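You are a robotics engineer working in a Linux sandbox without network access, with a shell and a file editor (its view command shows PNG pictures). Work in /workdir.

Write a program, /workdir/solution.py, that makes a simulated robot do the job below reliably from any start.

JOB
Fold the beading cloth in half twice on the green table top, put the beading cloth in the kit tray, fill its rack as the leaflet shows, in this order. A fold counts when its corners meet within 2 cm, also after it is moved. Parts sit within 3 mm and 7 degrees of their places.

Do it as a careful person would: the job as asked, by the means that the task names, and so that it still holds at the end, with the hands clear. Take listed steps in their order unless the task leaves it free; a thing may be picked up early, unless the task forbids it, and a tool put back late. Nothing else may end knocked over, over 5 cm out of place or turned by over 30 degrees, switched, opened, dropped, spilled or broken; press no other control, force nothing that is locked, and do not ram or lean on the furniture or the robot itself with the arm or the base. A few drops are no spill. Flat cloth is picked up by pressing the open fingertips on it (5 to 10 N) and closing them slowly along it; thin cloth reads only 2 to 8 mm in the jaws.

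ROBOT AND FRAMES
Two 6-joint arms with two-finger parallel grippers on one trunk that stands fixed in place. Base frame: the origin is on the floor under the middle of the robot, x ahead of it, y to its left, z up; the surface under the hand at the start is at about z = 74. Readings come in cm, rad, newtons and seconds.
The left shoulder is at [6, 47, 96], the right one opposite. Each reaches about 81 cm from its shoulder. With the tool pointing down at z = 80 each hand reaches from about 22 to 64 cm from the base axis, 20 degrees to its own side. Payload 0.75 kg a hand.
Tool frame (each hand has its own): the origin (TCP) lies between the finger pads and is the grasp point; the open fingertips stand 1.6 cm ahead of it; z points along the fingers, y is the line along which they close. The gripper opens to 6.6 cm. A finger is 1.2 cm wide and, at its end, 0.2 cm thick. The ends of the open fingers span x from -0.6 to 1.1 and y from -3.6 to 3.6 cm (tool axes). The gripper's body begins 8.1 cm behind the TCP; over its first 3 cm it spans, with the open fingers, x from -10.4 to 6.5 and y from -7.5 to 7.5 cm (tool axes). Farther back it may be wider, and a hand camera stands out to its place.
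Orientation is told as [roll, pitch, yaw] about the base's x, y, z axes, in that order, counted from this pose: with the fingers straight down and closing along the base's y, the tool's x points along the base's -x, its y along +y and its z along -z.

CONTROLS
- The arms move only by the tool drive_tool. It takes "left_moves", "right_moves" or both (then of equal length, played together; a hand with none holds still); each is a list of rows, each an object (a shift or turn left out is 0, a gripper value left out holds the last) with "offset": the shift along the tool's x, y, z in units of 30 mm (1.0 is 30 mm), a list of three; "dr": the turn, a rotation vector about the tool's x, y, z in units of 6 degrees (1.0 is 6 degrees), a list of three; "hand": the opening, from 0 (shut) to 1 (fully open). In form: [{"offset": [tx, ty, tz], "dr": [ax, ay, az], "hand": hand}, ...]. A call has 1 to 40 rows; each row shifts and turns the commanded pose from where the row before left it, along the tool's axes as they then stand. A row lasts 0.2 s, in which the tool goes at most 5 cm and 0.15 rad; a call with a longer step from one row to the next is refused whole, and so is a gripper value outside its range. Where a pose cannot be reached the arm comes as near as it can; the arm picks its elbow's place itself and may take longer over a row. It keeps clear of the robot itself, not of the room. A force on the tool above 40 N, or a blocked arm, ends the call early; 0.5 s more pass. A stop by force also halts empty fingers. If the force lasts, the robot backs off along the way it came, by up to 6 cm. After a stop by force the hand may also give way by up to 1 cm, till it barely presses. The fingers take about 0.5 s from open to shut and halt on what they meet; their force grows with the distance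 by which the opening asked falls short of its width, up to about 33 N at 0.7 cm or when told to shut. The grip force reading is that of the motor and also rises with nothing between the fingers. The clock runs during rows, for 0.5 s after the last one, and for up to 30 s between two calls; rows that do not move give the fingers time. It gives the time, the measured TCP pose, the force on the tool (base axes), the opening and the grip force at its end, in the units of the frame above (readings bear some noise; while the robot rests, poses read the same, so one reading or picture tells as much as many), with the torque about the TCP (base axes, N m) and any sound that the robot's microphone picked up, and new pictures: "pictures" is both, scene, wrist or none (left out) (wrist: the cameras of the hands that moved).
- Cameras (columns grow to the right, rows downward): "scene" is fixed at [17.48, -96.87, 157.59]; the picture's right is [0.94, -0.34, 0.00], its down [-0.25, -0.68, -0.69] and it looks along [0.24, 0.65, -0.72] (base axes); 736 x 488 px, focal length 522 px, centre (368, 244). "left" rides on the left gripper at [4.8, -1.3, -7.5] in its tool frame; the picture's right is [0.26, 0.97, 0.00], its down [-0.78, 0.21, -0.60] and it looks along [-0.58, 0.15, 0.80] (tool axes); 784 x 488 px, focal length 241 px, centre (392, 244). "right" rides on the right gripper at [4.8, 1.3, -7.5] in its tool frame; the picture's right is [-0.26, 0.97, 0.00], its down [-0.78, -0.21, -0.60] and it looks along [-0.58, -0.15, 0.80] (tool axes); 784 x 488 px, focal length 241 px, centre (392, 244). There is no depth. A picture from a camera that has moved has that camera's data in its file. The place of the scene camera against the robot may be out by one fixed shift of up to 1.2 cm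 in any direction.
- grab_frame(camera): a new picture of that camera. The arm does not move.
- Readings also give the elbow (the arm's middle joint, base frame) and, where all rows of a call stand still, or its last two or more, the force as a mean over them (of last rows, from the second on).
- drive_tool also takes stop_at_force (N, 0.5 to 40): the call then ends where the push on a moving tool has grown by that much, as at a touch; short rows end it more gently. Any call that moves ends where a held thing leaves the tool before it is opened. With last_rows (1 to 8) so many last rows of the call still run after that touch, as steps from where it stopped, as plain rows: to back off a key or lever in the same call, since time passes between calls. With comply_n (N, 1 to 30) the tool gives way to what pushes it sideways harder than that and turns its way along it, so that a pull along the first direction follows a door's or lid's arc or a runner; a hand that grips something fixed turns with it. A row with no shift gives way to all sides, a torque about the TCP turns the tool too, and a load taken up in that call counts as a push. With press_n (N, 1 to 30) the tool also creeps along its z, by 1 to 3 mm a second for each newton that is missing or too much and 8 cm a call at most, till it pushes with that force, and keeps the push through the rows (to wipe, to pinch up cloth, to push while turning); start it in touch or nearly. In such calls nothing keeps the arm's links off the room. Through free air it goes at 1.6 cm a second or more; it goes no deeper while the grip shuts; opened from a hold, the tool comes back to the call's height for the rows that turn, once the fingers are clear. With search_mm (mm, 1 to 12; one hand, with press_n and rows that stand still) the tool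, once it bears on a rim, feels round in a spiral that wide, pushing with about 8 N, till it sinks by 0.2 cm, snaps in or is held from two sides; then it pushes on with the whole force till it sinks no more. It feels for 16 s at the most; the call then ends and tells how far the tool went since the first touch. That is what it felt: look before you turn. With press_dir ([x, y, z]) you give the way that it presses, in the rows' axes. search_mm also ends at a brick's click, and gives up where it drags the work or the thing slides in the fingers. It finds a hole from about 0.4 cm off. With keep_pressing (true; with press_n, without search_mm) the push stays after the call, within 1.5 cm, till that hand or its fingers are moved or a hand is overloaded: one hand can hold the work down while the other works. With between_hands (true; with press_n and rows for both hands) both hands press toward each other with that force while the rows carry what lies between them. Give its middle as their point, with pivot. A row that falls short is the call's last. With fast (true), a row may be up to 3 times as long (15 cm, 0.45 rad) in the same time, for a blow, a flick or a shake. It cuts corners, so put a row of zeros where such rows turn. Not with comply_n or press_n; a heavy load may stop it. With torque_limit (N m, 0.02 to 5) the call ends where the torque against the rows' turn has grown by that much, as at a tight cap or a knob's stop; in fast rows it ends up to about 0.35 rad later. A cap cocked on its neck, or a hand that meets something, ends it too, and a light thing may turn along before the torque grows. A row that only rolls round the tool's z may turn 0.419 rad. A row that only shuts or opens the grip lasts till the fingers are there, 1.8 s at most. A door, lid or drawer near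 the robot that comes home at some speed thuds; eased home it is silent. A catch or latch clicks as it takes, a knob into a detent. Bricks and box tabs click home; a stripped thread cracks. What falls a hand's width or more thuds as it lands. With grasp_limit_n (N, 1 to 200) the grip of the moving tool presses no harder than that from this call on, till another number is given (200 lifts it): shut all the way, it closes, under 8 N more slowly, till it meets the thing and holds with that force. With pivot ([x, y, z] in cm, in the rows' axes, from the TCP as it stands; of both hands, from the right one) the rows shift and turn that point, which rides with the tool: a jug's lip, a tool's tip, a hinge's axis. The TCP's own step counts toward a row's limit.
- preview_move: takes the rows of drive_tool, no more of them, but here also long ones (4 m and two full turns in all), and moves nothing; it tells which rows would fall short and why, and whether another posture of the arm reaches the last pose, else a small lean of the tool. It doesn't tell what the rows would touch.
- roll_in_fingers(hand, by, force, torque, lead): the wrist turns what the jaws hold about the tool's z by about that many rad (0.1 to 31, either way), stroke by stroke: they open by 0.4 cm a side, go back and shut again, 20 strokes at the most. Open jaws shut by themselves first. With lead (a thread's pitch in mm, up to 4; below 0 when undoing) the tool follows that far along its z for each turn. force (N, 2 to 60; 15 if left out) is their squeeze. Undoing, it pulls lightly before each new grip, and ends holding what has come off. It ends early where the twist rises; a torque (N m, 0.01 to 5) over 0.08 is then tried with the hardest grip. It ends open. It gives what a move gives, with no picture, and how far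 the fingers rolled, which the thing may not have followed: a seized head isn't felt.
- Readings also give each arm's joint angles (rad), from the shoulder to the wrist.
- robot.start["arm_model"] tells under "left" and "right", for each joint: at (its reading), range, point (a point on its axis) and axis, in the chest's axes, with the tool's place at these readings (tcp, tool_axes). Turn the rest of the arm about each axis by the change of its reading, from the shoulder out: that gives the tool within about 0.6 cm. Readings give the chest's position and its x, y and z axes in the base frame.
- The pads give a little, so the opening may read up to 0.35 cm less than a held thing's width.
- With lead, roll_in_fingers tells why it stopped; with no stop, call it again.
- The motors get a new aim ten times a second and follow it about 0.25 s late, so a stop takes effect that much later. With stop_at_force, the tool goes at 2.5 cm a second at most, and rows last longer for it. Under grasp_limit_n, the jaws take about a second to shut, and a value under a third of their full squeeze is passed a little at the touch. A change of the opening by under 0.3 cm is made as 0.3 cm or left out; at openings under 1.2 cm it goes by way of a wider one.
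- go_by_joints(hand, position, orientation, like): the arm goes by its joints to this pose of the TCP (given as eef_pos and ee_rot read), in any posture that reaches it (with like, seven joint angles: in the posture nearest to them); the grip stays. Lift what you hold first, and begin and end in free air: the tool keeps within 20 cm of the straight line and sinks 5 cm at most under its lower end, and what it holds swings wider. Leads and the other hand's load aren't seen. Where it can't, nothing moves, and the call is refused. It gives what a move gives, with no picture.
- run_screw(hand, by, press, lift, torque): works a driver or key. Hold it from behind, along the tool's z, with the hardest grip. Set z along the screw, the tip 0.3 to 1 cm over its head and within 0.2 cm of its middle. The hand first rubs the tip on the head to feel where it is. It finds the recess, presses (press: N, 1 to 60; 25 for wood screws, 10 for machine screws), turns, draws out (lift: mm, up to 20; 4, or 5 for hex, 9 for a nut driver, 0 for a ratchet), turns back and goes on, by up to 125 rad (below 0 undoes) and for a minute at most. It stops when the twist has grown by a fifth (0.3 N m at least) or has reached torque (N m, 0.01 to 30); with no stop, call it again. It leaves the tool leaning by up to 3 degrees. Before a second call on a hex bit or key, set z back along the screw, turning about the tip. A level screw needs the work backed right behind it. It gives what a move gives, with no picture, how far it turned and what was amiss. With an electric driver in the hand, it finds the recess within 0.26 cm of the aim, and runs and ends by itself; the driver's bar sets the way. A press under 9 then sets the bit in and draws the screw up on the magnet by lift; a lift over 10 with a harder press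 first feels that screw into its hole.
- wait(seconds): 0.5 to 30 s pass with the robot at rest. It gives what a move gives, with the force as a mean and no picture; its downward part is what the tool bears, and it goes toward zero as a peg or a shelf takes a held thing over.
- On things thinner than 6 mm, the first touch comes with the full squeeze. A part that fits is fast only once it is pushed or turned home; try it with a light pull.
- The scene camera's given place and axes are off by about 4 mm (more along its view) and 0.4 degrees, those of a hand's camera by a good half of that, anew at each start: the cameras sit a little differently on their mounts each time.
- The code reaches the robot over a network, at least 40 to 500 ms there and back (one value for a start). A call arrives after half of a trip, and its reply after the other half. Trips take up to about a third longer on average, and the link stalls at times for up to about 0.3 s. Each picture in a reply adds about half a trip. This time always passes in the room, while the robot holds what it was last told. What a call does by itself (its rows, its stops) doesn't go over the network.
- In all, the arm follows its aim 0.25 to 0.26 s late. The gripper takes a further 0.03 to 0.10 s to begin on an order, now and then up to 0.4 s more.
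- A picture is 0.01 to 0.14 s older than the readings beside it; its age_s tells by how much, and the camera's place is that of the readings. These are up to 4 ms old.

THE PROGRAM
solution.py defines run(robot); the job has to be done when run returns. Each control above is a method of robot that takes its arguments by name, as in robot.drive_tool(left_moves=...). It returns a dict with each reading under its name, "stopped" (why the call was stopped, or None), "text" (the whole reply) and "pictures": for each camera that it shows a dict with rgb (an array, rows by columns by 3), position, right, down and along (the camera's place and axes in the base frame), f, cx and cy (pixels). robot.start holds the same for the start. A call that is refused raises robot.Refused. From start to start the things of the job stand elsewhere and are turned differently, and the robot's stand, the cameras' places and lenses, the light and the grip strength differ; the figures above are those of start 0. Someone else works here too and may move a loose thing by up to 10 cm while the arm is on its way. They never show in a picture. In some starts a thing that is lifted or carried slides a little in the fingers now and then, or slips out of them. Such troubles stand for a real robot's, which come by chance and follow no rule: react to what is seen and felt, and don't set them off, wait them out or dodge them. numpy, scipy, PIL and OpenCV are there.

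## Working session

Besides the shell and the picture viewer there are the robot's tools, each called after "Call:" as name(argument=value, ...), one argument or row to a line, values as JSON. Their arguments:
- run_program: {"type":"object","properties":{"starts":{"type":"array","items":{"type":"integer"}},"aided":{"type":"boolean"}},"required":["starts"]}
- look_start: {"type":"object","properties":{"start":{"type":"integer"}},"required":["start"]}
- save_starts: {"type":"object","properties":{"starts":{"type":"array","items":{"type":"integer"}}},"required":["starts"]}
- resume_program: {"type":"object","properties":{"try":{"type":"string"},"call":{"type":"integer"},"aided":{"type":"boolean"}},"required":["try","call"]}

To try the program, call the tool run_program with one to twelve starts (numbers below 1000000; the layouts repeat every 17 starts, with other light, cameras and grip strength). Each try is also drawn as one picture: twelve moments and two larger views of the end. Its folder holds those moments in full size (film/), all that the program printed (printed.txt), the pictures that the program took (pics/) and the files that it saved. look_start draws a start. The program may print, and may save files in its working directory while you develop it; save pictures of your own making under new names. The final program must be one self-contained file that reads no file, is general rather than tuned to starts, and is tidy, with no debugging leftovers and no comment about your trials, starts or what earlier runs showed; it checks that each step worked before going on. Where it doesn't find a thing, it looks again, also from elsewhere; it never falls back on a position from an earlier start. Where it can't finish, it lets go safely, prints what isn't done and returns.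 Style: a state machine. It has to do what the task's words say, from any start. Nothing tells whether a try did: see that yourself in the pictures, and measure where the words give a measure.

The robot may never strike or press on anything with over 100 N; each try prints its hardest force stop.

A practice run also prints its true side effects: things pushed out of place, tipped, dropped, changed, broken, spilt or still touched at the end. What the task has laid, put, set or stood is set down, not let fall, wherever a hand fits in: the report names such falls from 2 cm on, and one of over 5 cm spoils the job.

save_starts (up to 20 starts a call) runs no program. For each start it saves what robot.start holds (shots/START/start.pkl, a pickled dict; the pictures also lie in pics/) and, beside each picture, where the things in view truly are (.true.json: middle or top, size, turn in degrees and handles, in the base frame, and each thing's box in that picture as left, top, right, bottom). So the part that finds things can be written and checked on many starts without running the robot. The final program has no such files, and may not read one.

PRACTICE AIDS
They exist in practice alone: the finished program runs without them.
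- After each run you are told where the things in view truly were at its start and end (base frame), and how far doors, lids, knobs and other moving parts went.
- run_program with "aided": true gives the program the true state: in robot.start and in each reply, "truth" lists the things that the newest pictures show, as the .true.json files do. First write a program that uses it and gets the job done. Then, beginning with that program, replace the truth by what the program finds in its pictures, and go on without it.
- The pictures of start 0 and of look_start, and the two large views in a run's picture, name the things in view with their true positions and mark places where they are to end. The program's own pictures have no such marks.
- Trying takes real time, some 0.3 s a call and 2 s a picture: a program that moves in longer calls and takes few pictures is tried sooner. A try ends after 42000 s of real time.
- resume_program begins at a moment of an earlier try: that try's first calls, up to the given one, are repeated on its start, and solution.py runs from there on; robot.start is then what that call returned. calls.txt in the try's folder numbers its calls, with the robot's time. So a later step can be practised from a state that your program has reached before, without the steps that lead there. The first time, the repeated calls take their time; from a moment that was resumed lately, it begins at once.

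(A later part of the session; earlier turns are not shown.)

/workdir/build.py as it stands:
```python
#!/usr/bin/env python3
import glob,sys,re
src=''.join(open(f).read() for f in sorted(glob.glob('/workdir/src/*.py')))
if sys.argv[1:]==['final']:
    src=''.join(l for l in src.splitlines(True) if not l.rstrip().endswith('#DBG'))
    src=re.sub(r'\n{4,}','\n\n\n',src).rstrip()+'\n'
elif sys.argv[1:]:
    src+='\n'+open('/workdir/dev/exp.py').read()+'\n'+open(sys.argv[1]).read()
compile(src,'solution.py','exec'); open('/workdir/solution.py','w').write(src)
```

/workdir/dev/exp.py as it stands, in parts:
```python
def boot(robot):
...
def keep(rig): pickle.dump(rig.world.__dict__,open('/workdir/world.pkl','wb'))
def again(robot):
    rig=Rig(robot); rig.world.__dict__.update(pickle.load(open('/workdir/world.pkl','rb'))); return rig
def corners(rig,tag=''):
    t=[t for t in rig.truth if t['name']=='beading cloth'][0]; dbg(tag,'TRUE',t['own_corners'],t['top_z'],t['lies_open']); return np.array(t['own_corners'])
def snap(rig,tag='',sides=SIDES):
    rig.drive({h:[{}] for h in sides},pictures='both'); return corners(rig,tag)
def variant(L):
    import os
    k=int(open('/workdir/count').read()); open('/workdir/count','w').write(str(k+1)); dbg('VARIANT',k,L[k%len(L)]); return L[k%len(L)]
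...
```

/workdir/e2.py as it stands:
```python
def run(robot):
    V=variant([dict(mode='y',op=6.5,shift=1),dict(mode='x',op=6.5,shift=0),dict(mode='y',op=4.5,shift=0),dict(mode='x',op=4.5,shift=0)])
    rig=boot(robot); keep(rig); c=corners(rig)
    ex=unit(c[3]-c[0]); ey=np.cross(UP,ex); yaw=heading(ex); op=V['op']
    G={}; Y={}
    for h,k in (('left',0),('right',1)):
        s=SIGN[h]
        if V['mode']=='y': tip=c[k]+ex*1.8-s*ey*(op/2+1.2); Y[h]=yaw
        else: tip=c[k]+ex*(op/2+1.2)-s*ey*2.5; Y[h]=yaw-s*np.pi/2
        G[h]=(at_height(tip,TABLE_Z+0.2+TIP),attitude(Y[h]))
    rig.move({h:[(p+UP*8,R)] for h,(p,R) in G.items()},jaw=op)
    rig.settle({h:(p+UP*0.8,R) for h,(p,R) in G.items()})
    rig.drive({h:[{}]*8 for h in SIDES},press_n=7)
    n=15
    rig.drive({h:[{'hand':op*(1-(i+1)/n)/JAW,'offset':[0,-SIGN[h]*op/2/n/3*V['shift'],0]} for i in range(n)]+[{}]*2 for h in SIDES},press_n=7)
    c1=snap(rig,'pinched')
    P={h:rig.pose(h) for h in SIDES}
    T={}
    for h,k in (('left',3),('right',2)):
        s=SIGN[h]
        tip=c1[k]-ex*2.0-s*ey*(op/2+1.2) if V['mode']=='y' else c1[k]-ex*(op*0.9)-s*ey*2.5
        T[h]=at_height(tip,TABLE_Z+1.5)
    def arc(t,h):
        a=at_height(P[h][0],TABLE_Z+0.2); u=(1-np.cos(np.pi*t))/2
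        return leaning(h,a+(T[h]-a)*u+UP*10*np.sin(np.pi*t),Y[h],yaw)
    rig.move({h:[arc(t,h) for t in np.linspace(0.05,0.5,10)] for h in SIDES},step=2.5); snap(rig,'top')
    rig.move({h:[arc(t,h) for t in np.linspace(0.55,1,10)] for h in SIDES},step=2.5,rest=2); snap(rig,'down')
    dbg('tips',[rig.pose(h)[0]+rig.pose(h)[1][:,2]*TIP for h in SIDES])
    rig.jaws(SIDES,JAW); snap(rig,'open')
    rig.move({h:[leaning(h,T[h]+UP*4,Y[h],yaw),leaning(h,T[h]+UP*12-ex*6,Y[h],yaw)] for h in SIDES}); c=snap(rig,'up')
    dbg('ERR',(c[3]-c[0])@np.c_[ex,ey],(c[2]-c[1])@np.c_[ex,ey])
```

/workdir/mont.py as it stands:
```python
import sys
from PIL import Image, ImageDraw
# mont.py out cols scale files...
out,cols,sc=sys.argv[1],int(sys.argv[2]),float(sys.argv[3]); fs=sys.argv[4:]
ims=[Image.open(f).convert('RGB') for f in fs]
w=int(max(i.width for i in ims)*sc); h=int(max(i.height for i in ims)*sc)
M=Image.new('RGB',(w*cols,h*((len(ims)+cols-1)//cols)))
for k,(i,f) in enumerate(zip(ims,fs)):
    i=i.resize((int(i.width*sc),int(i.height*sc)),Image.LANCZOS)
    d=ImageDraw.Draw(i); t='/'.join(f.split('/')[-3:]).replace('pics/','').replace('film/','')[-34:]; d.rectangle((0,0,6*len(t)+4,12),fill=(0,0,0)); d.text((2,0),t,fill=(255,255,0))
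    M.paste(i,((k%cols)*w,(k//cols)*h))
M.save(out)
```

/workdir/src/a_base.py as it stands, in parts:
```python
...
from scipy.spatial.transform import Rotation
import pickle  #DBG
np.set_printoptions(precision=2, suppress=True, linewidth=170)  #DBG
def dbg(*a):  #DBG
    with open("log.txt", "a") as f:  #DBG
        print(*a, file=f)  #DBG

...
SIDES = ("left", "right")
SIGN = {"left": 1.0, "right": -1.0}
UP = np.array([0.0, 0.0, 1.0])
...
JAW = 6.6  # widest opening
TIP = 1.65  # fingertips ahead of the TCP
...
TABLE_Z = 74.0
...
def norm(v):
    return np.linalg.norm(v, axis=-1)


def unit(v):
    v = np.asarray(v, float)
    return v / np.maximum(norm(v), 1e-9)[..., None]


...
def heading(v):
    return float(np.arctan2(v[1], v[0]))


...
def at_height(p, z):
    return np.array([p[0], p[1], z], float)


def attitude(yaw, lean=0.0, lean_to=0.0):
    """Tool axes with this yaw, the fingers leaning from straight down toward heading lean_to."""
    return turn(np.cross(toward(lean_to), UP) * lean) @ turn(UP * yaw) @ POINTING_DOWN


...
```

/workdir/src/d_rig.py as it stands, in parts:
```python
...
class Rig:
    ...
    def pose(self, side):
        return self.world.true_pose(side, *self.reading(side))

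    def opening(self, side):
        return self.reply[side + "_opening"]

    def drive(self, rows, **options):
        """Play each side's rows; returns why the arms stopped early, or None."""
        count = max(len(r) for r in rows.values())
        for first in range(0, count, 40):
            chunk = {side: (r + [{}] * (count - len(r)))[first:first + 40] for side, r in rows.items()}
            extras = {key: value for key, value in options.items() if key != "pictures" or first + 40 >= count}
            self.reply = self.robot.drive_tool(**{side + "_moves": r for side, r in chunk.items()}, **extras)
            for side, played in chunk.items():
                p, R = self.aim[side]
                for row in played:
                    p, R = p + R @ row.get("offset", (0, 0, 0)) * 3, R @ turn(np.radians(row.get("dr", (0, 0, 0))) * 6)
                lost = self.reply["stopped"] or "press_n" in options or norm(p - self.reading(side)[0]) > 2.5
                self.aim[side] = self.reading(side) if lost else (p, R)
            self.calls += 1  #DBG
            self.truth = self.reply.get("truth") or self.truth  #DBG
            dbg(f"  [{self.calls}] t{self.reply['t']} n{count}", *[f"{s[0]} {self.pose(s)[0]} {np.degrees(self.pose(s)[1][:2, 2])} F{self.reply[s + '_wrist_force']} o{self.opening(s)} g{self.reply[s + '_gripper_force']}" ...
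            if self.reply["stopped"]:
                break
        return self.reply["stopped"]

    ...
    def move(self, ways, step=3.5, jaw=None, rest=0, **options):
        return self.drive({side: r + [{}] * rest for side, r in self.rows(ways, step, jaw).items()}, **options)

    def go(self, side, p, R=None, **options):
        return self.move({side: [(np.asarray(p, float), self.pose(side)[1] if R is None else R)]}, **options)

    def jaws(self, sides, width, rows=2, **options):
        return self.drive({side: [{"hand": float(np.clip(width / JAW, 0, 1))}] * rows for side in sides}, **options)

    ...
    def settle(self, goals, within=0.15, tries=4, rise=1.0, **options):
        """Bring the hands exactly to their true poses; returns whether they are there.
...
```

View /workdir/v/a.png

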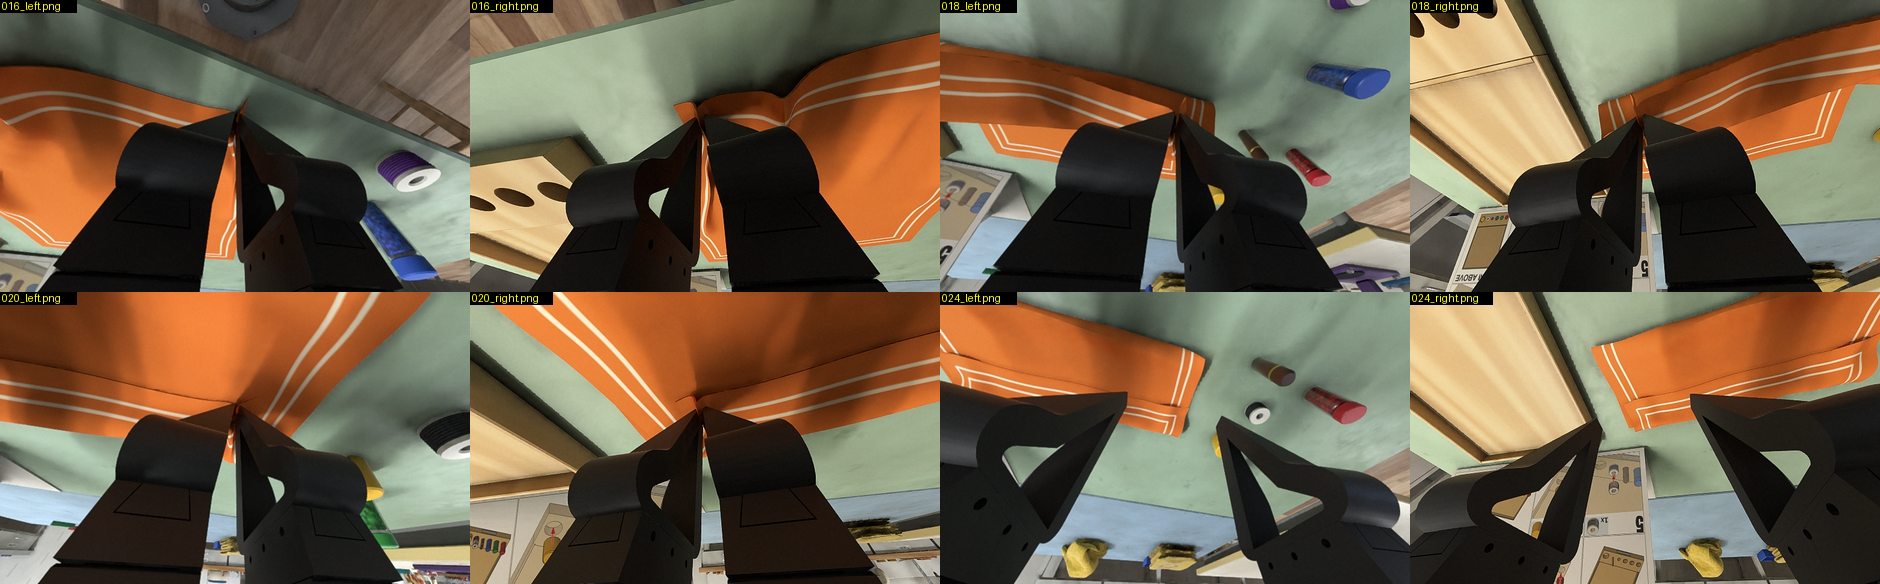

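```bash
cd /workdir && python3 - <<'E'
s=open('e2.py').read()
s=s.replace("variant([dict(mode='y',op=6.5,shift=1),dict(mode='x',op=6.5,shift=0),dict(mode='y',op=4.5,shift=0),dict(mode='x',op=4.5,shift=0)])",
"variant([dict(mode='y',op=5.0,shift=1,ins=0.8,h=3.5,short=1.5),dict(mode='x',op=6.5,shift=0,ins=1.0,h=2.5,short=6.5),dict(mode='x',op=4.0,shift=0,ins=0.8,h=2.5,short=4.5),dict(mode='x',op=3.0,shift=0,ins=0.8,h=2.5,short=3.5)])")
s=s.replace("ex*1.8-s*ey*(op/2+1.2)","ex*V['ins']-s*ey*(op/2+1.2)").replace("ex*(op/2+1.2)-s*ey*2.5","ex*(op/2+V['ins'])-s*ey*2.5")
s=s.replace("c1[k]-ex*2.0-s","c1[k]-ex*V['short']-s").replace("ex*(op*0.9)","ex*V['short']").replace("TABLE_Z+1.5)","TABLE_Z+V['h'])")
s=s.replace("+[{}]*2 for h in SIDES},press_n=7)","+[{'hand':0}]*3 for h in SIDES},press_n=7)").replace("; snap(rig,'top')","")
s=s.replace("R) for h,(p,R) in G.items()})\n    rig.drive","R) for h,(p,R) in G.items()},within=0.25)\n    rig.drive").replace("; snap(rig,'open')","")
open('e2.py','w').write(s)
E
cat > last.sh <<'E'
#!/bin/bash
# last.sh N pattern : grep the logs of the newest N runs
for d in $(ls -d /workdir/runs/* | tail -$1); do echo "== $(basename $d)"; grep -E "$2" $d/log.txt | cut -c1-${3:-210}; done
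E
chmod +x last.sh; echo 0 > count; ./build.py e2.py
```

```text
(no output)
```

Call:
run_program(
  starts=[0,17,34,51],
  aided=true,
)

```text
start 0: the program ran to its end; ended at 39 s after 16 calls; force stops 0; side effects: none; picture: runs/008_start0/film.png
truly, at the start (base frame, cm): beading cloth middle [44.0, -3.5, 74.1], its own corners [[25.8, 11.6, 74.1], [28.9, -20.6, 74.1], [61.1, -18.0, 74.1], [58.0, 14.2, 74.1]], 100% lying open; green table top top [54.5, -2.0, 74.0], turned -90.0 degrees; kit tray top [50.0, -35.5, 74.5], turned -90.0 degrees; sample tube middle [43.9, 29.5, 77.2], turned -24.0 degrees; sample tube middle [60.3, 28.6, 77.2], turned 61.0 degrees; sample tube middle [33.1, 22.4, 77.2], turned 148.0 degrees; needle case middle [43.4, 19.3, 77.2], turned -96.0 degrees; thread bobbin middle [27.0, 18.9, 75.1], turned 99.0 degrees; thread bobbin middle [48.9, 23.3, 75.1], turned 152.0 degrees; beeswax cake middle [55.8, 21.7, 75.7], turned -166.0 degrees; kit tray middle [46.0, -35.5, 77.5], turned -90.0 degrees
truly, at the end (base frame, cm): beading cloth middle [48.9, -3.8, 74.5], its own corners [[46.6, 12.6, 74.6], [49.7, -19.0, 74.4], [58.0, -18.8, 74.1], [54.1, 13.2, 74.1]], 47% lying open; green table top top [54.5, -2.0, 74.0], turned -90.0 degrees; kit tray top [50.0, -35.5, 74.5], turned -90.0 degrees; sample tube middle [43.9, 29.5, 77.2], turned -24.0 degrees; sample tube middle [60.3, 28.6, 77.2], turned 61.0 degrees; sample tube middle [33.1, 22.4, 77.2], turned 148.0 degrees; needle case middle [43.4, 19.3, 77.2], turned -96.0 degrees; thread bobbin middle [27.0, 18.9, 75.1], turned 99.0 degrees; thread bobbin middle [48.9, 23.3, 75.1], turned 152.0 degrees; beeswax cake middle [55.8, 21.7,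 75.7], turned -166.0 degrees; kit tray middle [46.0, -35.5, 77.5], turned -90.0 degrees; leaflet middle [74.0, -37.3, 87.3], turned -91.0 degrees

start 17: the program ran to its end; ended at 37 s after 16 calls; force stops 0; side effects: none; picture: runs/008_start17/film.png
truly, at the start (base frame, cm): beading cloth middle [44.0, -3.5, 74.1], its own corners [[25.8, 11.6, 74.1], [28.9, -20.6, 74.1], [61.1, -18.0, 74.1], [58.0, 14.2, 74.1]], 100% lying open; green table top top [54.5, -2.0, 74.0], turned -90.0 degrees; kit tray top [50.0, -35.5, 74.5], turned -90.0 degrees; sample tube middle [43.9, 29.5, 77.2], turned -24.0 degrees; sample tube middle [60.3, 28.6, 77.2], turned 61.0 degrees; sample tube middle [33.1, 22.4, 77.2], turned 148.0 degrees; needle case middle [43.4, 19.3, 77.2], turned -96.0 degrees; thread bobbin middle [27.0, 18.9, 75.1], turned 99.0 degrees; thread bobbin middle [48.9, 23.3, 75.1], turned 152.0 degrees; beeswax cake middle [55.8, 21.7, 75.7], turned -166.0 degrees; kit tray middle [46.0, -35.5, 77.5], turned -90.0 degrees
truly, at the end (base frame, cm): beading cloth middle [54.5, -3.0, 74.4], its own corners [[53.5, 9.6, 74.3], [57.4, -17.9, 74.4], [60.8, -18.2, 74.1], [57.4, 13.8, 74.1]], 46% lying open; green table top top [54.5, -2.0, 74.0], turned -90.0 degrees; kit tray top [50.0, -35.5, 74.5], turned -90.0 degrees; sample tube middle [43.9, 29.5, 77.2], turned -24.0 degrees; sample tube middle [60.3, 28.6, 77.2], turned 61.0 degrees; sample tube middle [33.1, 22.4, 77.2], turned 148.0 degrees; needle case middle [43.4, 19.3, 77.2], turned -96.0 degrees; thread bobbin middle [27.0, 18.9, 75.1], turned 99.0 degrees; thread bobbin middle [48.9, 23.3, 75.1], turned 152.0 degrees; beeswax cake middle [55.8, 21.7, 75.7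], turned -166.0 degrees; kit tray middle [46.0, -35.5, 77.5], turned -90.0 degrees; leaflet middle [74.0, -37.3, 87.3], turned -91.0 degrees

start 34: the program ran to its end; ended at 35 s after 16 calls; force stops 0; side effects: none; picture: runs/008_start34/film.png
truly, at the start (base frame, cm): beading cloth middle [44.0, -3.5, 74.1], its own corners [[25.8, 11.6, 74.1], [28.9, -20.6, 74.1], [61.1, -18.0, 74.1], [58.0, 14.2, 74.1]], 100% lying open; green table top top [54.5, -2.0, 74.0], turned -90.0 degrees; kit tray top [50.0, -35.5, 74.5], turned -90.0 degrees; sample tube middle [43.9, 29.5, 77.2], turned -24.0 degrees; sample tube middle [60.3, 28.6, 77.2], turned 61.0 degrees; sample tube middle [33.1, 22.4, 77.2], turned 148.0 degrees; needle case middle [43.4, 19.3, 77.2], turned -96.0 degrees; thread bobbin middle [27.0, 18.9, 75.1], turned 99.0 degrees; thread bobbin middle [48.9, 23.3, 75.1], turned 152.0 degrees; beeswax cake middle [55.8, 21.7, 75.7], turned -166.0 degrees; kit tray middle [46.0, -35.5, 77.5], turned -90.0 degrees
truly, at the end (base frame, cm): beading cloth middle [43.0, -3.9, 74.1], its own corners [[25.8, 11.4, 74.1], [28.1, -20.1, 74.1], [59.6, -19.0, 74.1], [57.5, 13.3, 74.1]], 100% lying open; green table top top [54.5, -2.0, 74.0], turned -90.0 degrees; kit tray top [50.0, -35.5, 74.5], turned -90.0 degrees; sample tube middle [43.9, 29.5, 77.2], turned -24.0 degrees; sample tube middle [60.3, 28.6, 77.2], turned 61.0 degrees; sample tube middle [33.1, 22.4, 77.2], turned 148.0 degrees; needle case middle [43.4, 19.3, 77.2], turned -96.0 degrees; thread bobbin middle [27.0, 18.9, 75.1], turned 99.0 degrees; thread bobbin middle [48.9, 23.3, 75.1], turned 152.0 degrees; beeswax cake middle [55.8, 21.7, 75.7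], turned -166.0 degrees; kit tray middle [46.0, -35.5, 77.5], turned -90.0 degrees; leaflet middle [74.0, -37.3, 87.3], turned -91.0 degrees

start 51: the program ran to its end; ended at 46 s after 16 calls; force stops 0; side effects: none; picture: runs/008_start51/film.png
truly, at the start (base frame, cm): beading cloth middle [44.0, -3.5, 74.1], its own corners [[25.8, 11.6, 74.1], [28.9, -20.6, 74.1], [61.1, -18.0, 74.1], [58.0, 14.2, 74.1]], 100% lying open; green table top top [54.5, -2.0, 74.0], turned -90.0 degrees; kit tray top [50.0, -35.5, 74.5], turned -90.0 degrees; sample tube middle [43.9, 29.5, 77.2], turned -24.0 degrees; sample tube middle [60.3, 28.6, 77.2], turned 61.0 degrees; sample tube middle [33.1, 22.4, 77.2], turned 148.0 degrees; needle case middle [43.4, 19.3, 77.2], turned -96.0 degrees; thread bobbin middle [27.0, 18.9, 75.1], turned 99.0 degrees; thread bobbin middle [48.9, 23.3, 75.1], turned 152.0 degrees; beeswax cake middle [55.8, 21.7, 75.7], turned -166.0 degrees; kit tray middle [46.0, -35.5, 77.5], turned -90.0 degrees
truly, at the end (base frame, cm): beading cloth middle [42.5, -3.6, 74.1], its own corners [[25.6, 11.6, 74.2], [27.5, -19.8, 74.1], [59.1, -18.5, 74.1], [56.7, 13.7, 74.1]], 100% lying open; green table top top [54.5, -2.0, 74.0], turned -90.0 degrees; kit tray top [50.0, -35.5, 74.5], turned -90.0 degrees; sample tube middle [43.9, 29.5, 77.2], turned -24.0 degrees; sample tube middle [60.3, 28.6, 77.2], turned 61.0 degrees; sample tube middle [33.1, 22.4, 77.2], turned 148.0 degrees; needle case middle [43.4, 19.3, 77.2], turned -96.0 degrees; thread bobbin middle [27.0, 18.9, 75.1], turned 99.0 degrees; thread bobbin middle [48.9, 23.3, 75.1], turned 152.0 degrees; beeswax cake middle [55.8, 21.7, 75.7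], turned -166.0 degrees; kit tray middle [46.0, -35.5, 77.5], turned -90.0 degrees; leaflet middle [74.0, -37.3, 87.3], turned -91.0 degrees
```

```bash
cd /workdir; ./last.sh 4 'VARIANT|TRUE|ERR|tips|n18'; python3 mont.py v/a.png 4 0.6 $(for d in $(ls -d runs/* | tail -4); do ls $d/pics/*right.png | tail -3;  ls $d/pics/*scene.png | tail -1; done)
```

```text
== 008_start0
VARIANT 1 {'mode': 'x', 'op': 6.5, 'shift': 0, 'ins': 1.0, 'h': 2.5, 'short': 6.5}
 TRUE [[25.8, 11.6, 74.1], [28.9, -20.6, 74.1], [61.1, -18.0, 74.1], [58.0, 14.2, 74.1]] 74.3 1.0
  [9] t26.4 n18 l [30.12  9.23 75.79] [ 0.52 -0.42] F[-2.1, 1.2, 9.4] o0.29 g9.7 r [ 33.2  -17.7   75.72] [0.19 0.39] F[-0.8, 0.1, 8.4] o0.36 g5.9 press_n 
pinched TRUE [[29.8, 11.8, 74.1], [32.1, -20.1, 74.1], [58.1, -18.5, 74.1], [55.2, 13.7, 74.1]] 76.6 0.87
down TRUE [[47.8, 12.9, 75.1], [49.7, -19.0, 74.4], [58.0, -18.8, 74.1], [54.1, 13.3, 74.1]] 77.3 0.47
tips [array([48.08, 10.6 , 75.57]), array([ 50.6 , -16.53,  75.51])]
up TRUE [[46.6, 12.6, 74.6], [49.7, -19.0, 74.4], [58.0, -18.8, 74.1], [54.1, 13.2, 74.1]] 77.3 0.47
ERR [ 7.52 -0.01] [ 8.29 -0.47]
== 008_start17
VARIANT 0 {'mode': 'y', 'op': 5.0, 'shift': 1, 'ins': 0.8, 'h': 3.5, 'short': 1.5}
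 TRUE [[25.8, 11.6, 74.1], [28.9, -20.6, 74.1], [61.1, -18.0, 74.1], [58.0, 14.2, 74.1]] 74.3 1.0
  [9] t21.4 n18 l [27.17  5.72 75.79] [-0.06 -0.05] F[-1.5, 8.4, 9.4] o0.17 g33.1 r [ 29.53 -15.27  75.76] [-0.03 -0.49] F[-2.5, -6.3, 9.1] o0.2 g33.0 press_n 
pinched TRUE [[26.2, 6.8, 74.1], [28.8, -16.7, 74.1], [60.7, -18.2, 74.1], [57.2, 14.0, 74.1]] 75.7 0.95
down TRUE [[54.2, 9.1, 74.6], [57.3, -14.0, 74.5], [60.8, -18.2, 74.1], [57.2, 14.0, 74.1]] 78.3 0.44
tips [array([54.59,  9.13, 76.48]), array([ 57.69, -13.45,  76.35])]
up TRUE [[53.5, 9.6, 74.3], [57.4, -17.9, 74.4], [60.8, -18.2, 74.1], [57.4, 13.8, 74.1]] 77.0 0.46
ERR [4.23 3.87] [ 3.36 -0.57]
== 008_start34
VARIANT 3 {'mode': 'x', 'op': 3.0, 'shift': 0, 'ins': 0.8, 'h': 2.5, 'short': 3.5}
 TRUE [[25.8, 11.6, 74.1], [28.9, -20.6, 74.1], [61.1, -18.0, 74.1], [58.0, 14.2, 74.1]] 74.3 1.0
  [9] t22.6 n18 l [28.34  9.13 75.75] [ 0.07 -0.34] F[0.9, -1.8, 3.0] o1.6 g1.9 r [ 31.07 -17.87  75.81] [0.22 0.4 ] F[0.5, 0.6, 2.5] o1.7 g3.1 press_n stopped in row 6 (right hand): the held thing left the too
pinched TRUE [[27.0, 11.0, 74.1], [29.9, -20.3, 74.1], [59.6, -19.0, 74.1], [57.5, 13.3, 74.1]] 75.2 1.0
down TRUE [[25.8, 11.4, 74.1], [28.1, -20.1, 74.1], [59.6, -19.0, 74.1], [57.5, 13.3, 74.1]] 74.8 1.0
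tips [array([53.88,  9.96, 76.85]), array([ 55.69, -16.5 ,  76.7 ])]
up TRUE [[25.8, 11.4, 74.1], [28.1, -20.1, 74.1], [59.6, -19.0, 74.1], [57.5, 13.3, 74.1]] 74.8 1.0
ERR [31.75 -0.66] [31.49 -1.44]
== 008_start51
VARIANT 2 {'mode': 'x', 'op': 4.0, 'shift': 0, 'ins': 0.8, 'h': 2.5, 'short': 4.5}
 TRUE [[25.8, 11.6, 74.1], [28.9, -20.6, 74.1], [61.1, -18.0, 74.1], [58.0, 14.2, 74.1]] 74.3 1.0
  [9] t31.7 n18 l [28.86  8.98 75.68] [ 0.52 -0.38] F[2.4, -3.7, 1.0] o1.13 g0.4 r [ 31.76 -17.84  75.93] [0.26 0.31] F[0.7, -0.2, 2.1] o0.78 g0.1 press_n stopped in row 12 (left hand): the held thing left the 
pinched TRUE [[27.4, 11.3, 74.9], [30.4, -20.3, 74.1], [59.1, -18.5, 74.1], [56.5, 13.7, 74.1]] 75.6 0.96
down TRUE [[25.6, 11.6, 74.2], [27.5, -19.8, 74.1], [59.1, -18.5, 74.1], [56.7, 13.7, 74.1]] 75.1 1.0
tips [array([52.05, 10.51, 76.77]), array([ 53.91, -16.2 ,  76.3 ])]
up TRUE [[25.6, 11.6, 74.2], [27.5, -19.8, 74.1], [59.1, -18.5, 74.1], [56.7, 13.7, 74.1]] 75.1 1.0
ERR [31.17 -0.41] [31.6  -1.25]
```

View /workdir/v/a.png

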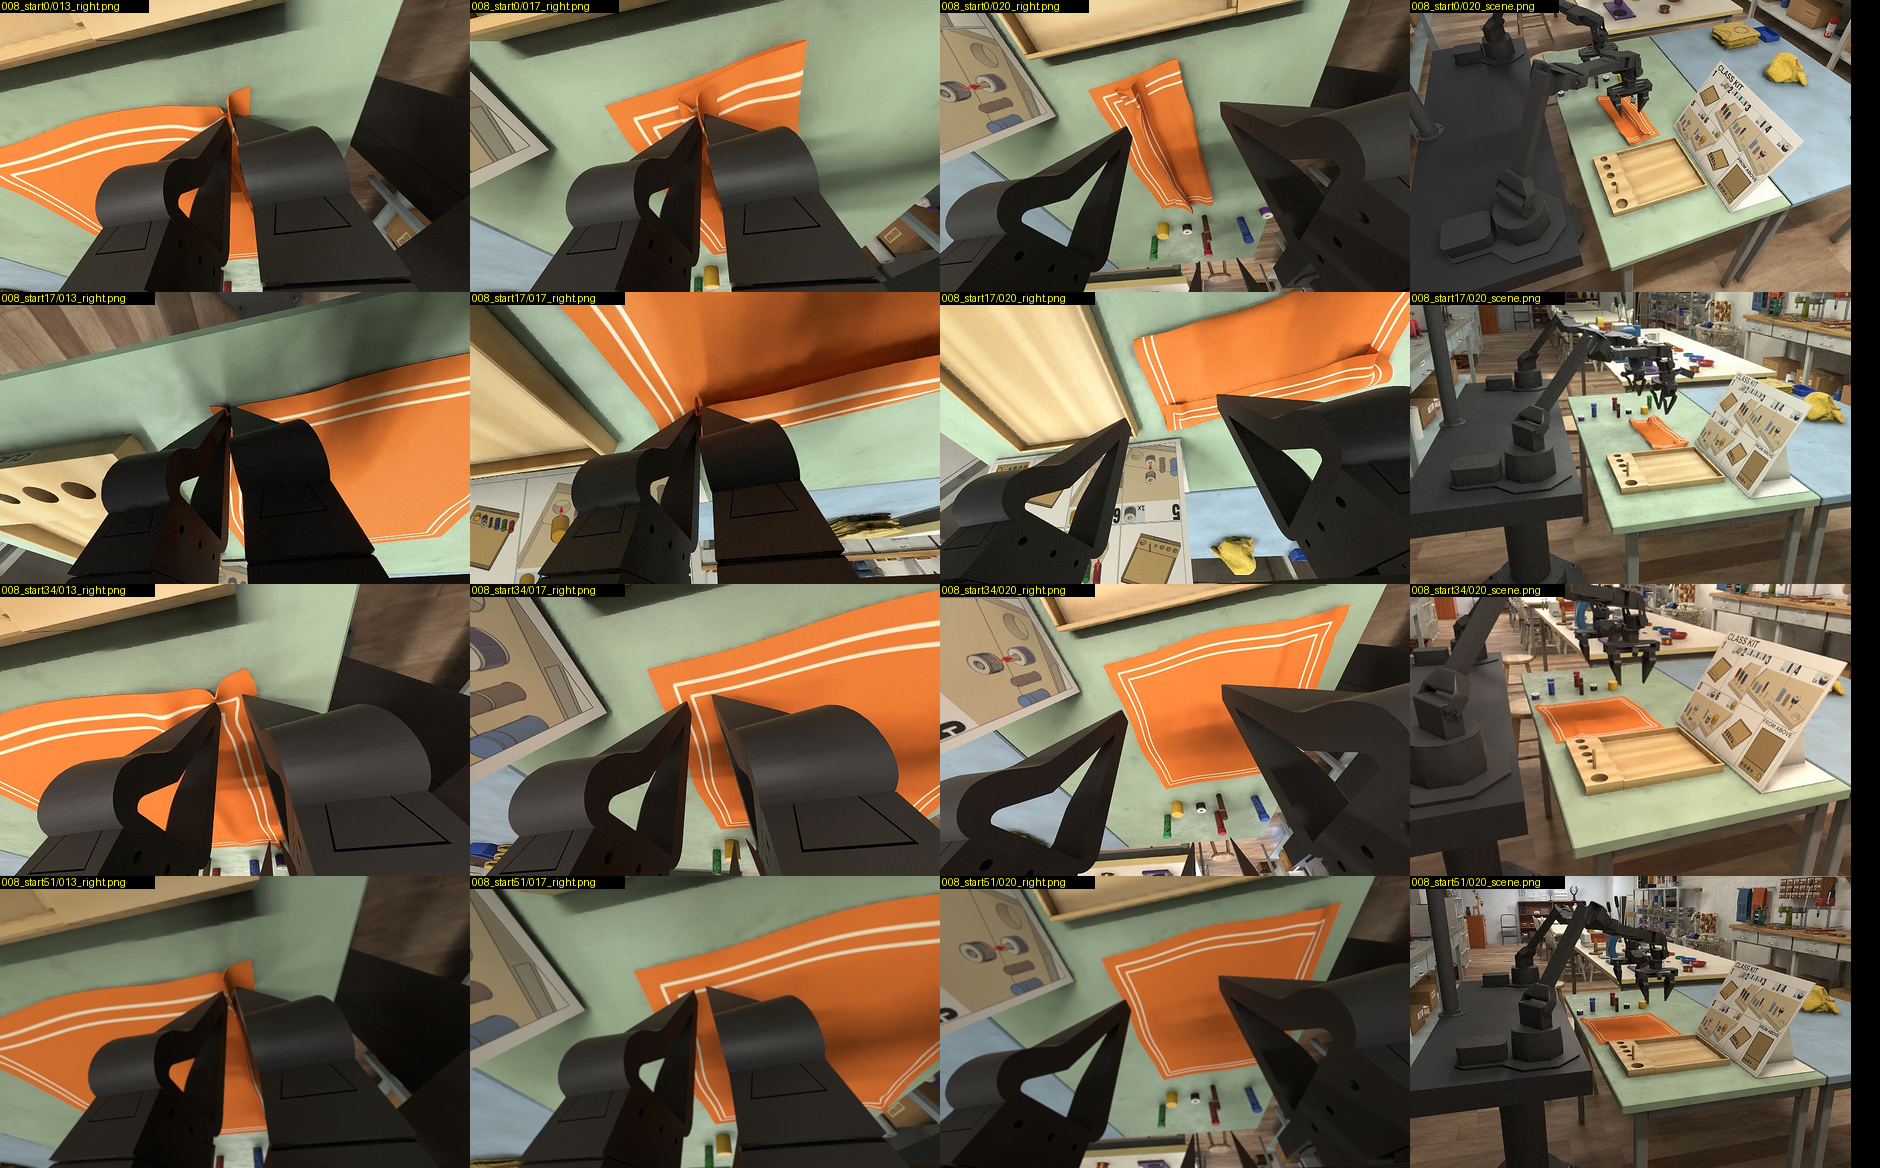

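```bash
cd /workdir
cat >> dev/exp.py <<'E'
def pinch(rig,G,op=6.5,force=7,n=12):
    rig.move({h:[(p+UP*8,R)] for h,(p,R) in G.items()},jaw=op)
    rig.settle({h:(p+UP*0.9,R) for h,(p,R) in G.items()},within=0.25)
    rig.drive({h:[{}]*8 for h in G},press_n=force)
    for _ in range(6):
        if not rig.drive({h:[{'hand':float(w)/JAW} for w in np.arange(rig.opening(h)-op/n,1.0,-op/n)]+[{'hand':0}]*4 for h in G},press_n=force): break
def report(c,tag=''):
    dbg(tag,'PAIRS',np.round([norm(c[a]-c[b]) for a,b in((0,3),(1,2),(0,1),(3,2),(0,2),(1,3))],1))
E
cat > e3.py <<'E'
def run(robot):
    rig=boot(robot); keep(rig); c=corners(rig)
    ex=unit(c[3]-c[0]); ey=np.cross(UP,ex); yaw=heading(ex)
    M={'left':(c[0]+c[3])/2-ey*2.5,'right':(c[1]+c[2])/2+ey*2.5}
    Rr={h:attitude(yaw-SIGN[h]*np.pi/2) for h in SIDES}
    pinch(rig,{h:(at_height(M[h],TABLE_Z+0.2+TIP),Rr[h]) for h in SIDES})
    snap(rig,'pinched')
    def at(dx,z): return {h:(at_height(M[h]+ex*dx,TABLE_Z+TIP+z),Rr[h]) for h in SIDES}
    def path(L,**k): rig.move({h:[at(*a)[h] for a in L] for h in SIDES},**k)
    path([(0,8),(3,16)],step=2,rest=3); snap(rig,'hang')
    path([(2,13),(-1,10.5),(-5,6.5),(-9,3),(-12,1.2),(-14,0.8)],step=1.2,rest=1); snap(rig,'laid')
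    rig.jaws(SIDES,JAW)
    path([(-14,4),(-10,14)]); report(snap(rig,'up'))
E
./build.py e3.py
```

```text
(no output)
```

Call:
run_program(
  starts=[0],
  aided=true,
)

```text
start 0: the program ran to its end; ended at 46 s after 17 calls; force stops 0; side effects: none; picture: runs/009_start0/film.png
truly, at the start (base frame, cm): beading cloth middle [44.0, -3.5, 74.1], its own corners [[25.8, 11.6, 74.1], [28.9, -20.6, 74.1], [61.1, -18.0, 74.1], [58.0, 14.2, 74.1]], 100% lying open; green table top top [54.5, -2.0, 74.0], turned -90.0 degrees; kit tray top [50.0, -35.5, 74.5], turned -90.0 degrees; sample tube middle [43.9, 29.5, 77.2], turned -24.0 degrees; sample tube middle [60.3, 28.6, 77.2], turned 61.0 degrees; sample tube middle [33.1, 22.4, 77.2], turned 148.0 degrees; needle case middle [43.4, 19.3, 77.2], turned -96.0 degrees; thread bobbin middle [27.0, 18.9, 75.1], turned 99.0 degrees; thread bobbin middle [48.9, 23.3, 75.1], turned 152.0 degrees; beeswax cake middle [55.8, 21.7, 75.7], turned -166.0 degrees; kit tray middle [46.0, -35.5, 77.5], turned -90.0 degrees
truly, at the end (base frame, cm): beading cloth middle [36.5, -4.1, 74.3], its own corners [[42.2, 13.4, 74.2], [43.1, -18.9, 74.1], [43.3, -20.7, 74.1], [45.2, 11.2, 74.1]], 53% lying open; green table top top [54.5, -2.0, 74.0], turned -90.0 degrees; kit tray top [50.0, -35.5, 74.5], turned -90.0 degrees; sample tube middle [43.9, 29.5, 77.2], turned -24.0 degrees; sample tube middle [60.3, 28.6, 77.2], turned 61.0 degrees; sample tube middle [33.1, 22.4, 77.2], turned 148.0 degrees; needle case middle [43.4, 19.3, 77.2], turned -96.0 degrees; thread bobbin middle [27.0, 18.9, 75.1], turned 99.0 degrees; thread bobbin middle [48.9, 23.3, 75.1], turned 152.0 degrees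; beeswax cake middle [55.8, 21.7, 75.7], turned -166.0 degrees; kit tray middle [46.0, -35.5, 77.5], turned -90.0 degrees; leaflet middle [74.0, -37.3, 87.3], turned -91.0 degrees
```

```bash
cd /workdir; ./last.sh 1 'VARIANT|TRUE|PAIRS|press'; d=$(ls -d runs/* | tail -1); python3 mont.py v/a.png 4 0.6 $(ls $d/pics/*right.png | tail -4;  ls $d/pics/*scene.png | tail -4); tail -1 $d/calls.txt
```

```text
== 009_start0
 TRUE [[25.8, 11.6, 74.1], [28.9, -20.6, 74.1], [61.1, -18.0, 74.1], [58.0, 14.2, 74.1]] 74.3 1.0
  [8] t15.7 n8 l [42.09 10.29 75.81] [ 0.49 -0.15] F[-5.9, 7.6, 10.7] o6.52 g0.2 r [ 44.9  -16.77  75.8 ] [-0.03  0.24] F[-2.6, -1.1, 11.8] o6.33 g1.1 press_n 
  [9] t29.8 n14 l [41.95  9.91 75.79] [ 0.61 -0.54] F[-3.8, 3.6, 9.4] o0.24 g32.9 r [ 45.01 -16.66  75.8 ] [0.08 0.54] F[-4.2, -1.7, 8.9] o0.57 g4.3 press_n 
pinched TRUE [[29.2, 11.9, 74.1], [33.5, -20.3, 74.1], [58.4, -18.5, 74.1], [55.8, 13.7, 74.1]] 76.0 0.85
hang TRUE [[44.2, 14.1, 75.8], [46.8, -18.1, 75.1], [48.9, -19.8, 76.9], [47.5, 12.3, 74.1]] 90.4 0.12
laid TRUE [[39.7, 14.1, 74.2], [42.6, -18.2, 74.1], [41.5, -20.3, 74.1], [42.9, 12.0, 74.1]] 76.6 0.46
up TRUE [[42.2, 13.4, 74.2], [43.1, -18.9, 74.1], [43.3, -20.7, 74.1], [45.2, 11.2, 74.1]] 76.6 0.53
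 PAIRS [ 3.7  1.8 32.3 32.  34.1 30.2]
17 45.8 s drive_tool
```

View /workdir/v/a.png

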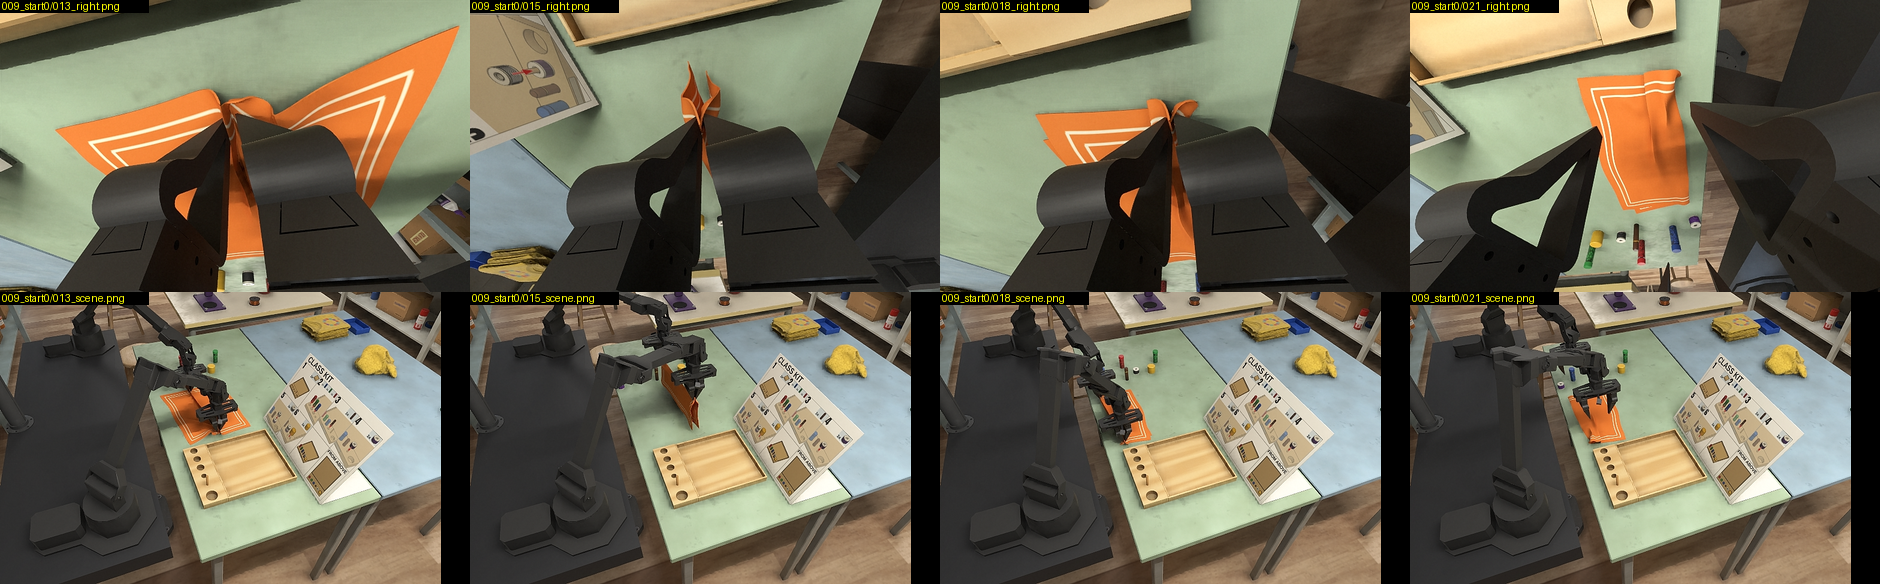

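```bash
cd /workdir && sed -i 's/^import pickle  #DBG/import pickle, time  #DBG\nT0 = time.time()  #DBG/' src/a_base.py && sed -i 's/ n{count}"/ w{time.time() - T0:.0f} n{count}"/' src/d_rig.py && python3 - <<'E'
s=open('dev/exp.py').read()
s=s.replace("{'hand':float(w)/JAW} for w","{'hand':float(w)/JAW,'offset':[0.001,0,0]} for w").replace("[{'hand':0}]*4 for h in G","[{'hand':0,'offset':[0.001,0,0]}]*4 for h in G")
s=s.replace("def pinch(rig,G,op=6.5,force=7,n=12):","def pinch(rig,G,op=6.5,force=7,n=15,hard=0):").replace("    rig.drive({h:[{}]*8 for h in G},press_n=force)\n","    rig.drive({h:[{}]*6 for h in G},press_n=hard or force)\n    if hard: rig.drive({h:[{}]*3 for h in G},press_n=force)\n")
s+='''
def drag(rig,D,force=3,R=None):
    "D: side -> (from, to)"
    Rr={h:R or attitude(-SIGN[h]*np.pi/2) for h in D}
    rig.move({h:[(at_height(a,TABLE_Z+TIP+6),Rr[h])] for h,(a,b) in D.items()},jaw=0)
    rig.settle({h:(at_height(a,TABLE_Z+TIP+1.3),Rr[h]) for h,(a,b) in D.items()},within=0.4,tries=2)
    rig.drive({h:[{}]*5 for h in D},press_n=force); snap(rig,'pressed',['right'])
    rig.drive({h:[{'offset':(Rr[h].T@at_height(b-a,0)/24).tolist()}]*8+[{}] for h,(a,b) in D.items()},press_n=force)
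    rig.move({h:[(rig.pose(h)[0]+UP*7,Rr[h])] for h in D},step=2)
'''
open('dev/exp.py','w').write(s)
E
cat > e4.py <<'E'
def run(robot):
    rig=again(robot); c=snap(rig)
    a=c[3]+[-2.5,-2.5,0]; b=c[2]+[-2.5,2.5,0]
    drag(rig,{'left':(a,a+c[0]-c[3]),'right':(b,b+c[1]-c[2])})
    c=snap(rig,'nudged'); report(c)
    ey=unit(c[0]+c[3]-c[1]-c[2]); ex=np.cross(ey,UP); M=c.mean(axis=0)-ex*8; R=attitude(heading(ex))
    rig.go('left',[35,25,92])
    pinch(rig,{'right':(at_height(M,TABLE_Z+0.3+TIP),R)},hard=15); snap(rig,'pinched',['right'])
    def path(L,**k): rig.move({'right':[(at_height(M+ey*d,TABLE_Z+TIP+z),R) for d,z in L]},**k)
    path([(0,8),(3,16)],step=2,rest=3); snap(rig,'hang')
    path([(2,13),(-1,10.5),(-5,6.5),(-9,3.5),(-12,2)],step=1.2,rest=1); snap(rig,'laid',['right'])
    rig.jaws(['right'],JAW)
    path([(-12,5),(-10,14)]); report(snap(rig,'up'))
E
./build.py e4.py
```

```text
(no output)
```

Call:
resume_program(
  try="009_start0",
  call=17,
  aided=true,
)

```text
start 0: the program ran to its end; ended at 100 s after 26 calls; force stops 0; side effects: none; picture: runs/010_start0/film.png
truly, at the start (base frame, cm): beading cloth middle [44.0, -3.5, 74.1], its own corners [[25.8, 11.6, 74.1], [28.9, -20.6, 74.1], [61.1, -18.0, 74.1], [58.0, 14.2, 74.1]], 100% lying open; green table top top [54.5, -2.0, 74.0], turned -90.0 degrees; kit tray top [50.0, -35.5, 74.5], turned -90.0 degrees; sample tube middle [43.9, 29.5, 77.2], turned -24.0 degrees; sample tube middle [60.3, 28.6, 77.2], turned 61.0 degrees; sample tube middle [33.1, 22.4, 77.2], turned 148.0 degrees; needle case middle [43.4, 19.3, 77.2], turned -96.0 degrees; thread bobbin middle [27.0, 18.9, 75.1], turned 99.0 degrees; thread bobbin middle [48.9, 23.3, 75.1],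 turned 152.0 degrees; beeswax cake middle [55.8, 21.7, 75.7], turned -166.0 degrees; kit tray middle [46.0, -35.5, 77.5], turned -90.0 degrees
truly, at the end (base frame, cm): beading cloth middle [33.8, -6.0, 75.0], its own corners [[33.2, 10.3, 74.5], [32.1, -14.6, 74.1], [39.8, -6.5, 74.2], [43.4, -0.9, 74.2]], 33% lying open; green table top top [54.5, -2.0, 74.0], turned -90.0 degrees; kit tray top [50.0, -35.5, 74.5], turned -90.0 degrees; sample tube middle [43.9, 29.5, 77.2], turned -24.0 degrees; sample tube middle [60.3, 28.6, 77.2], turned 61.0 degrees; sample tube middle [33.1, 22.4, 77.2], turned 148.0 degrees; needle case middle [43.4, 19.3, 77.2], turned -96.0 degrees; thread bobbin middle [27.0, 18.9, 75.1], turned 99.0 degrees; thread bobbin middle [48.9, 23.3, 75.1], turned 152.0 degrees; beeswax cake middle [55.8, 21.7, 75.7], turned -166.0 degrees; kit tray middle [46.0, -35.5, 77.5], turned -90.0 degrees
```

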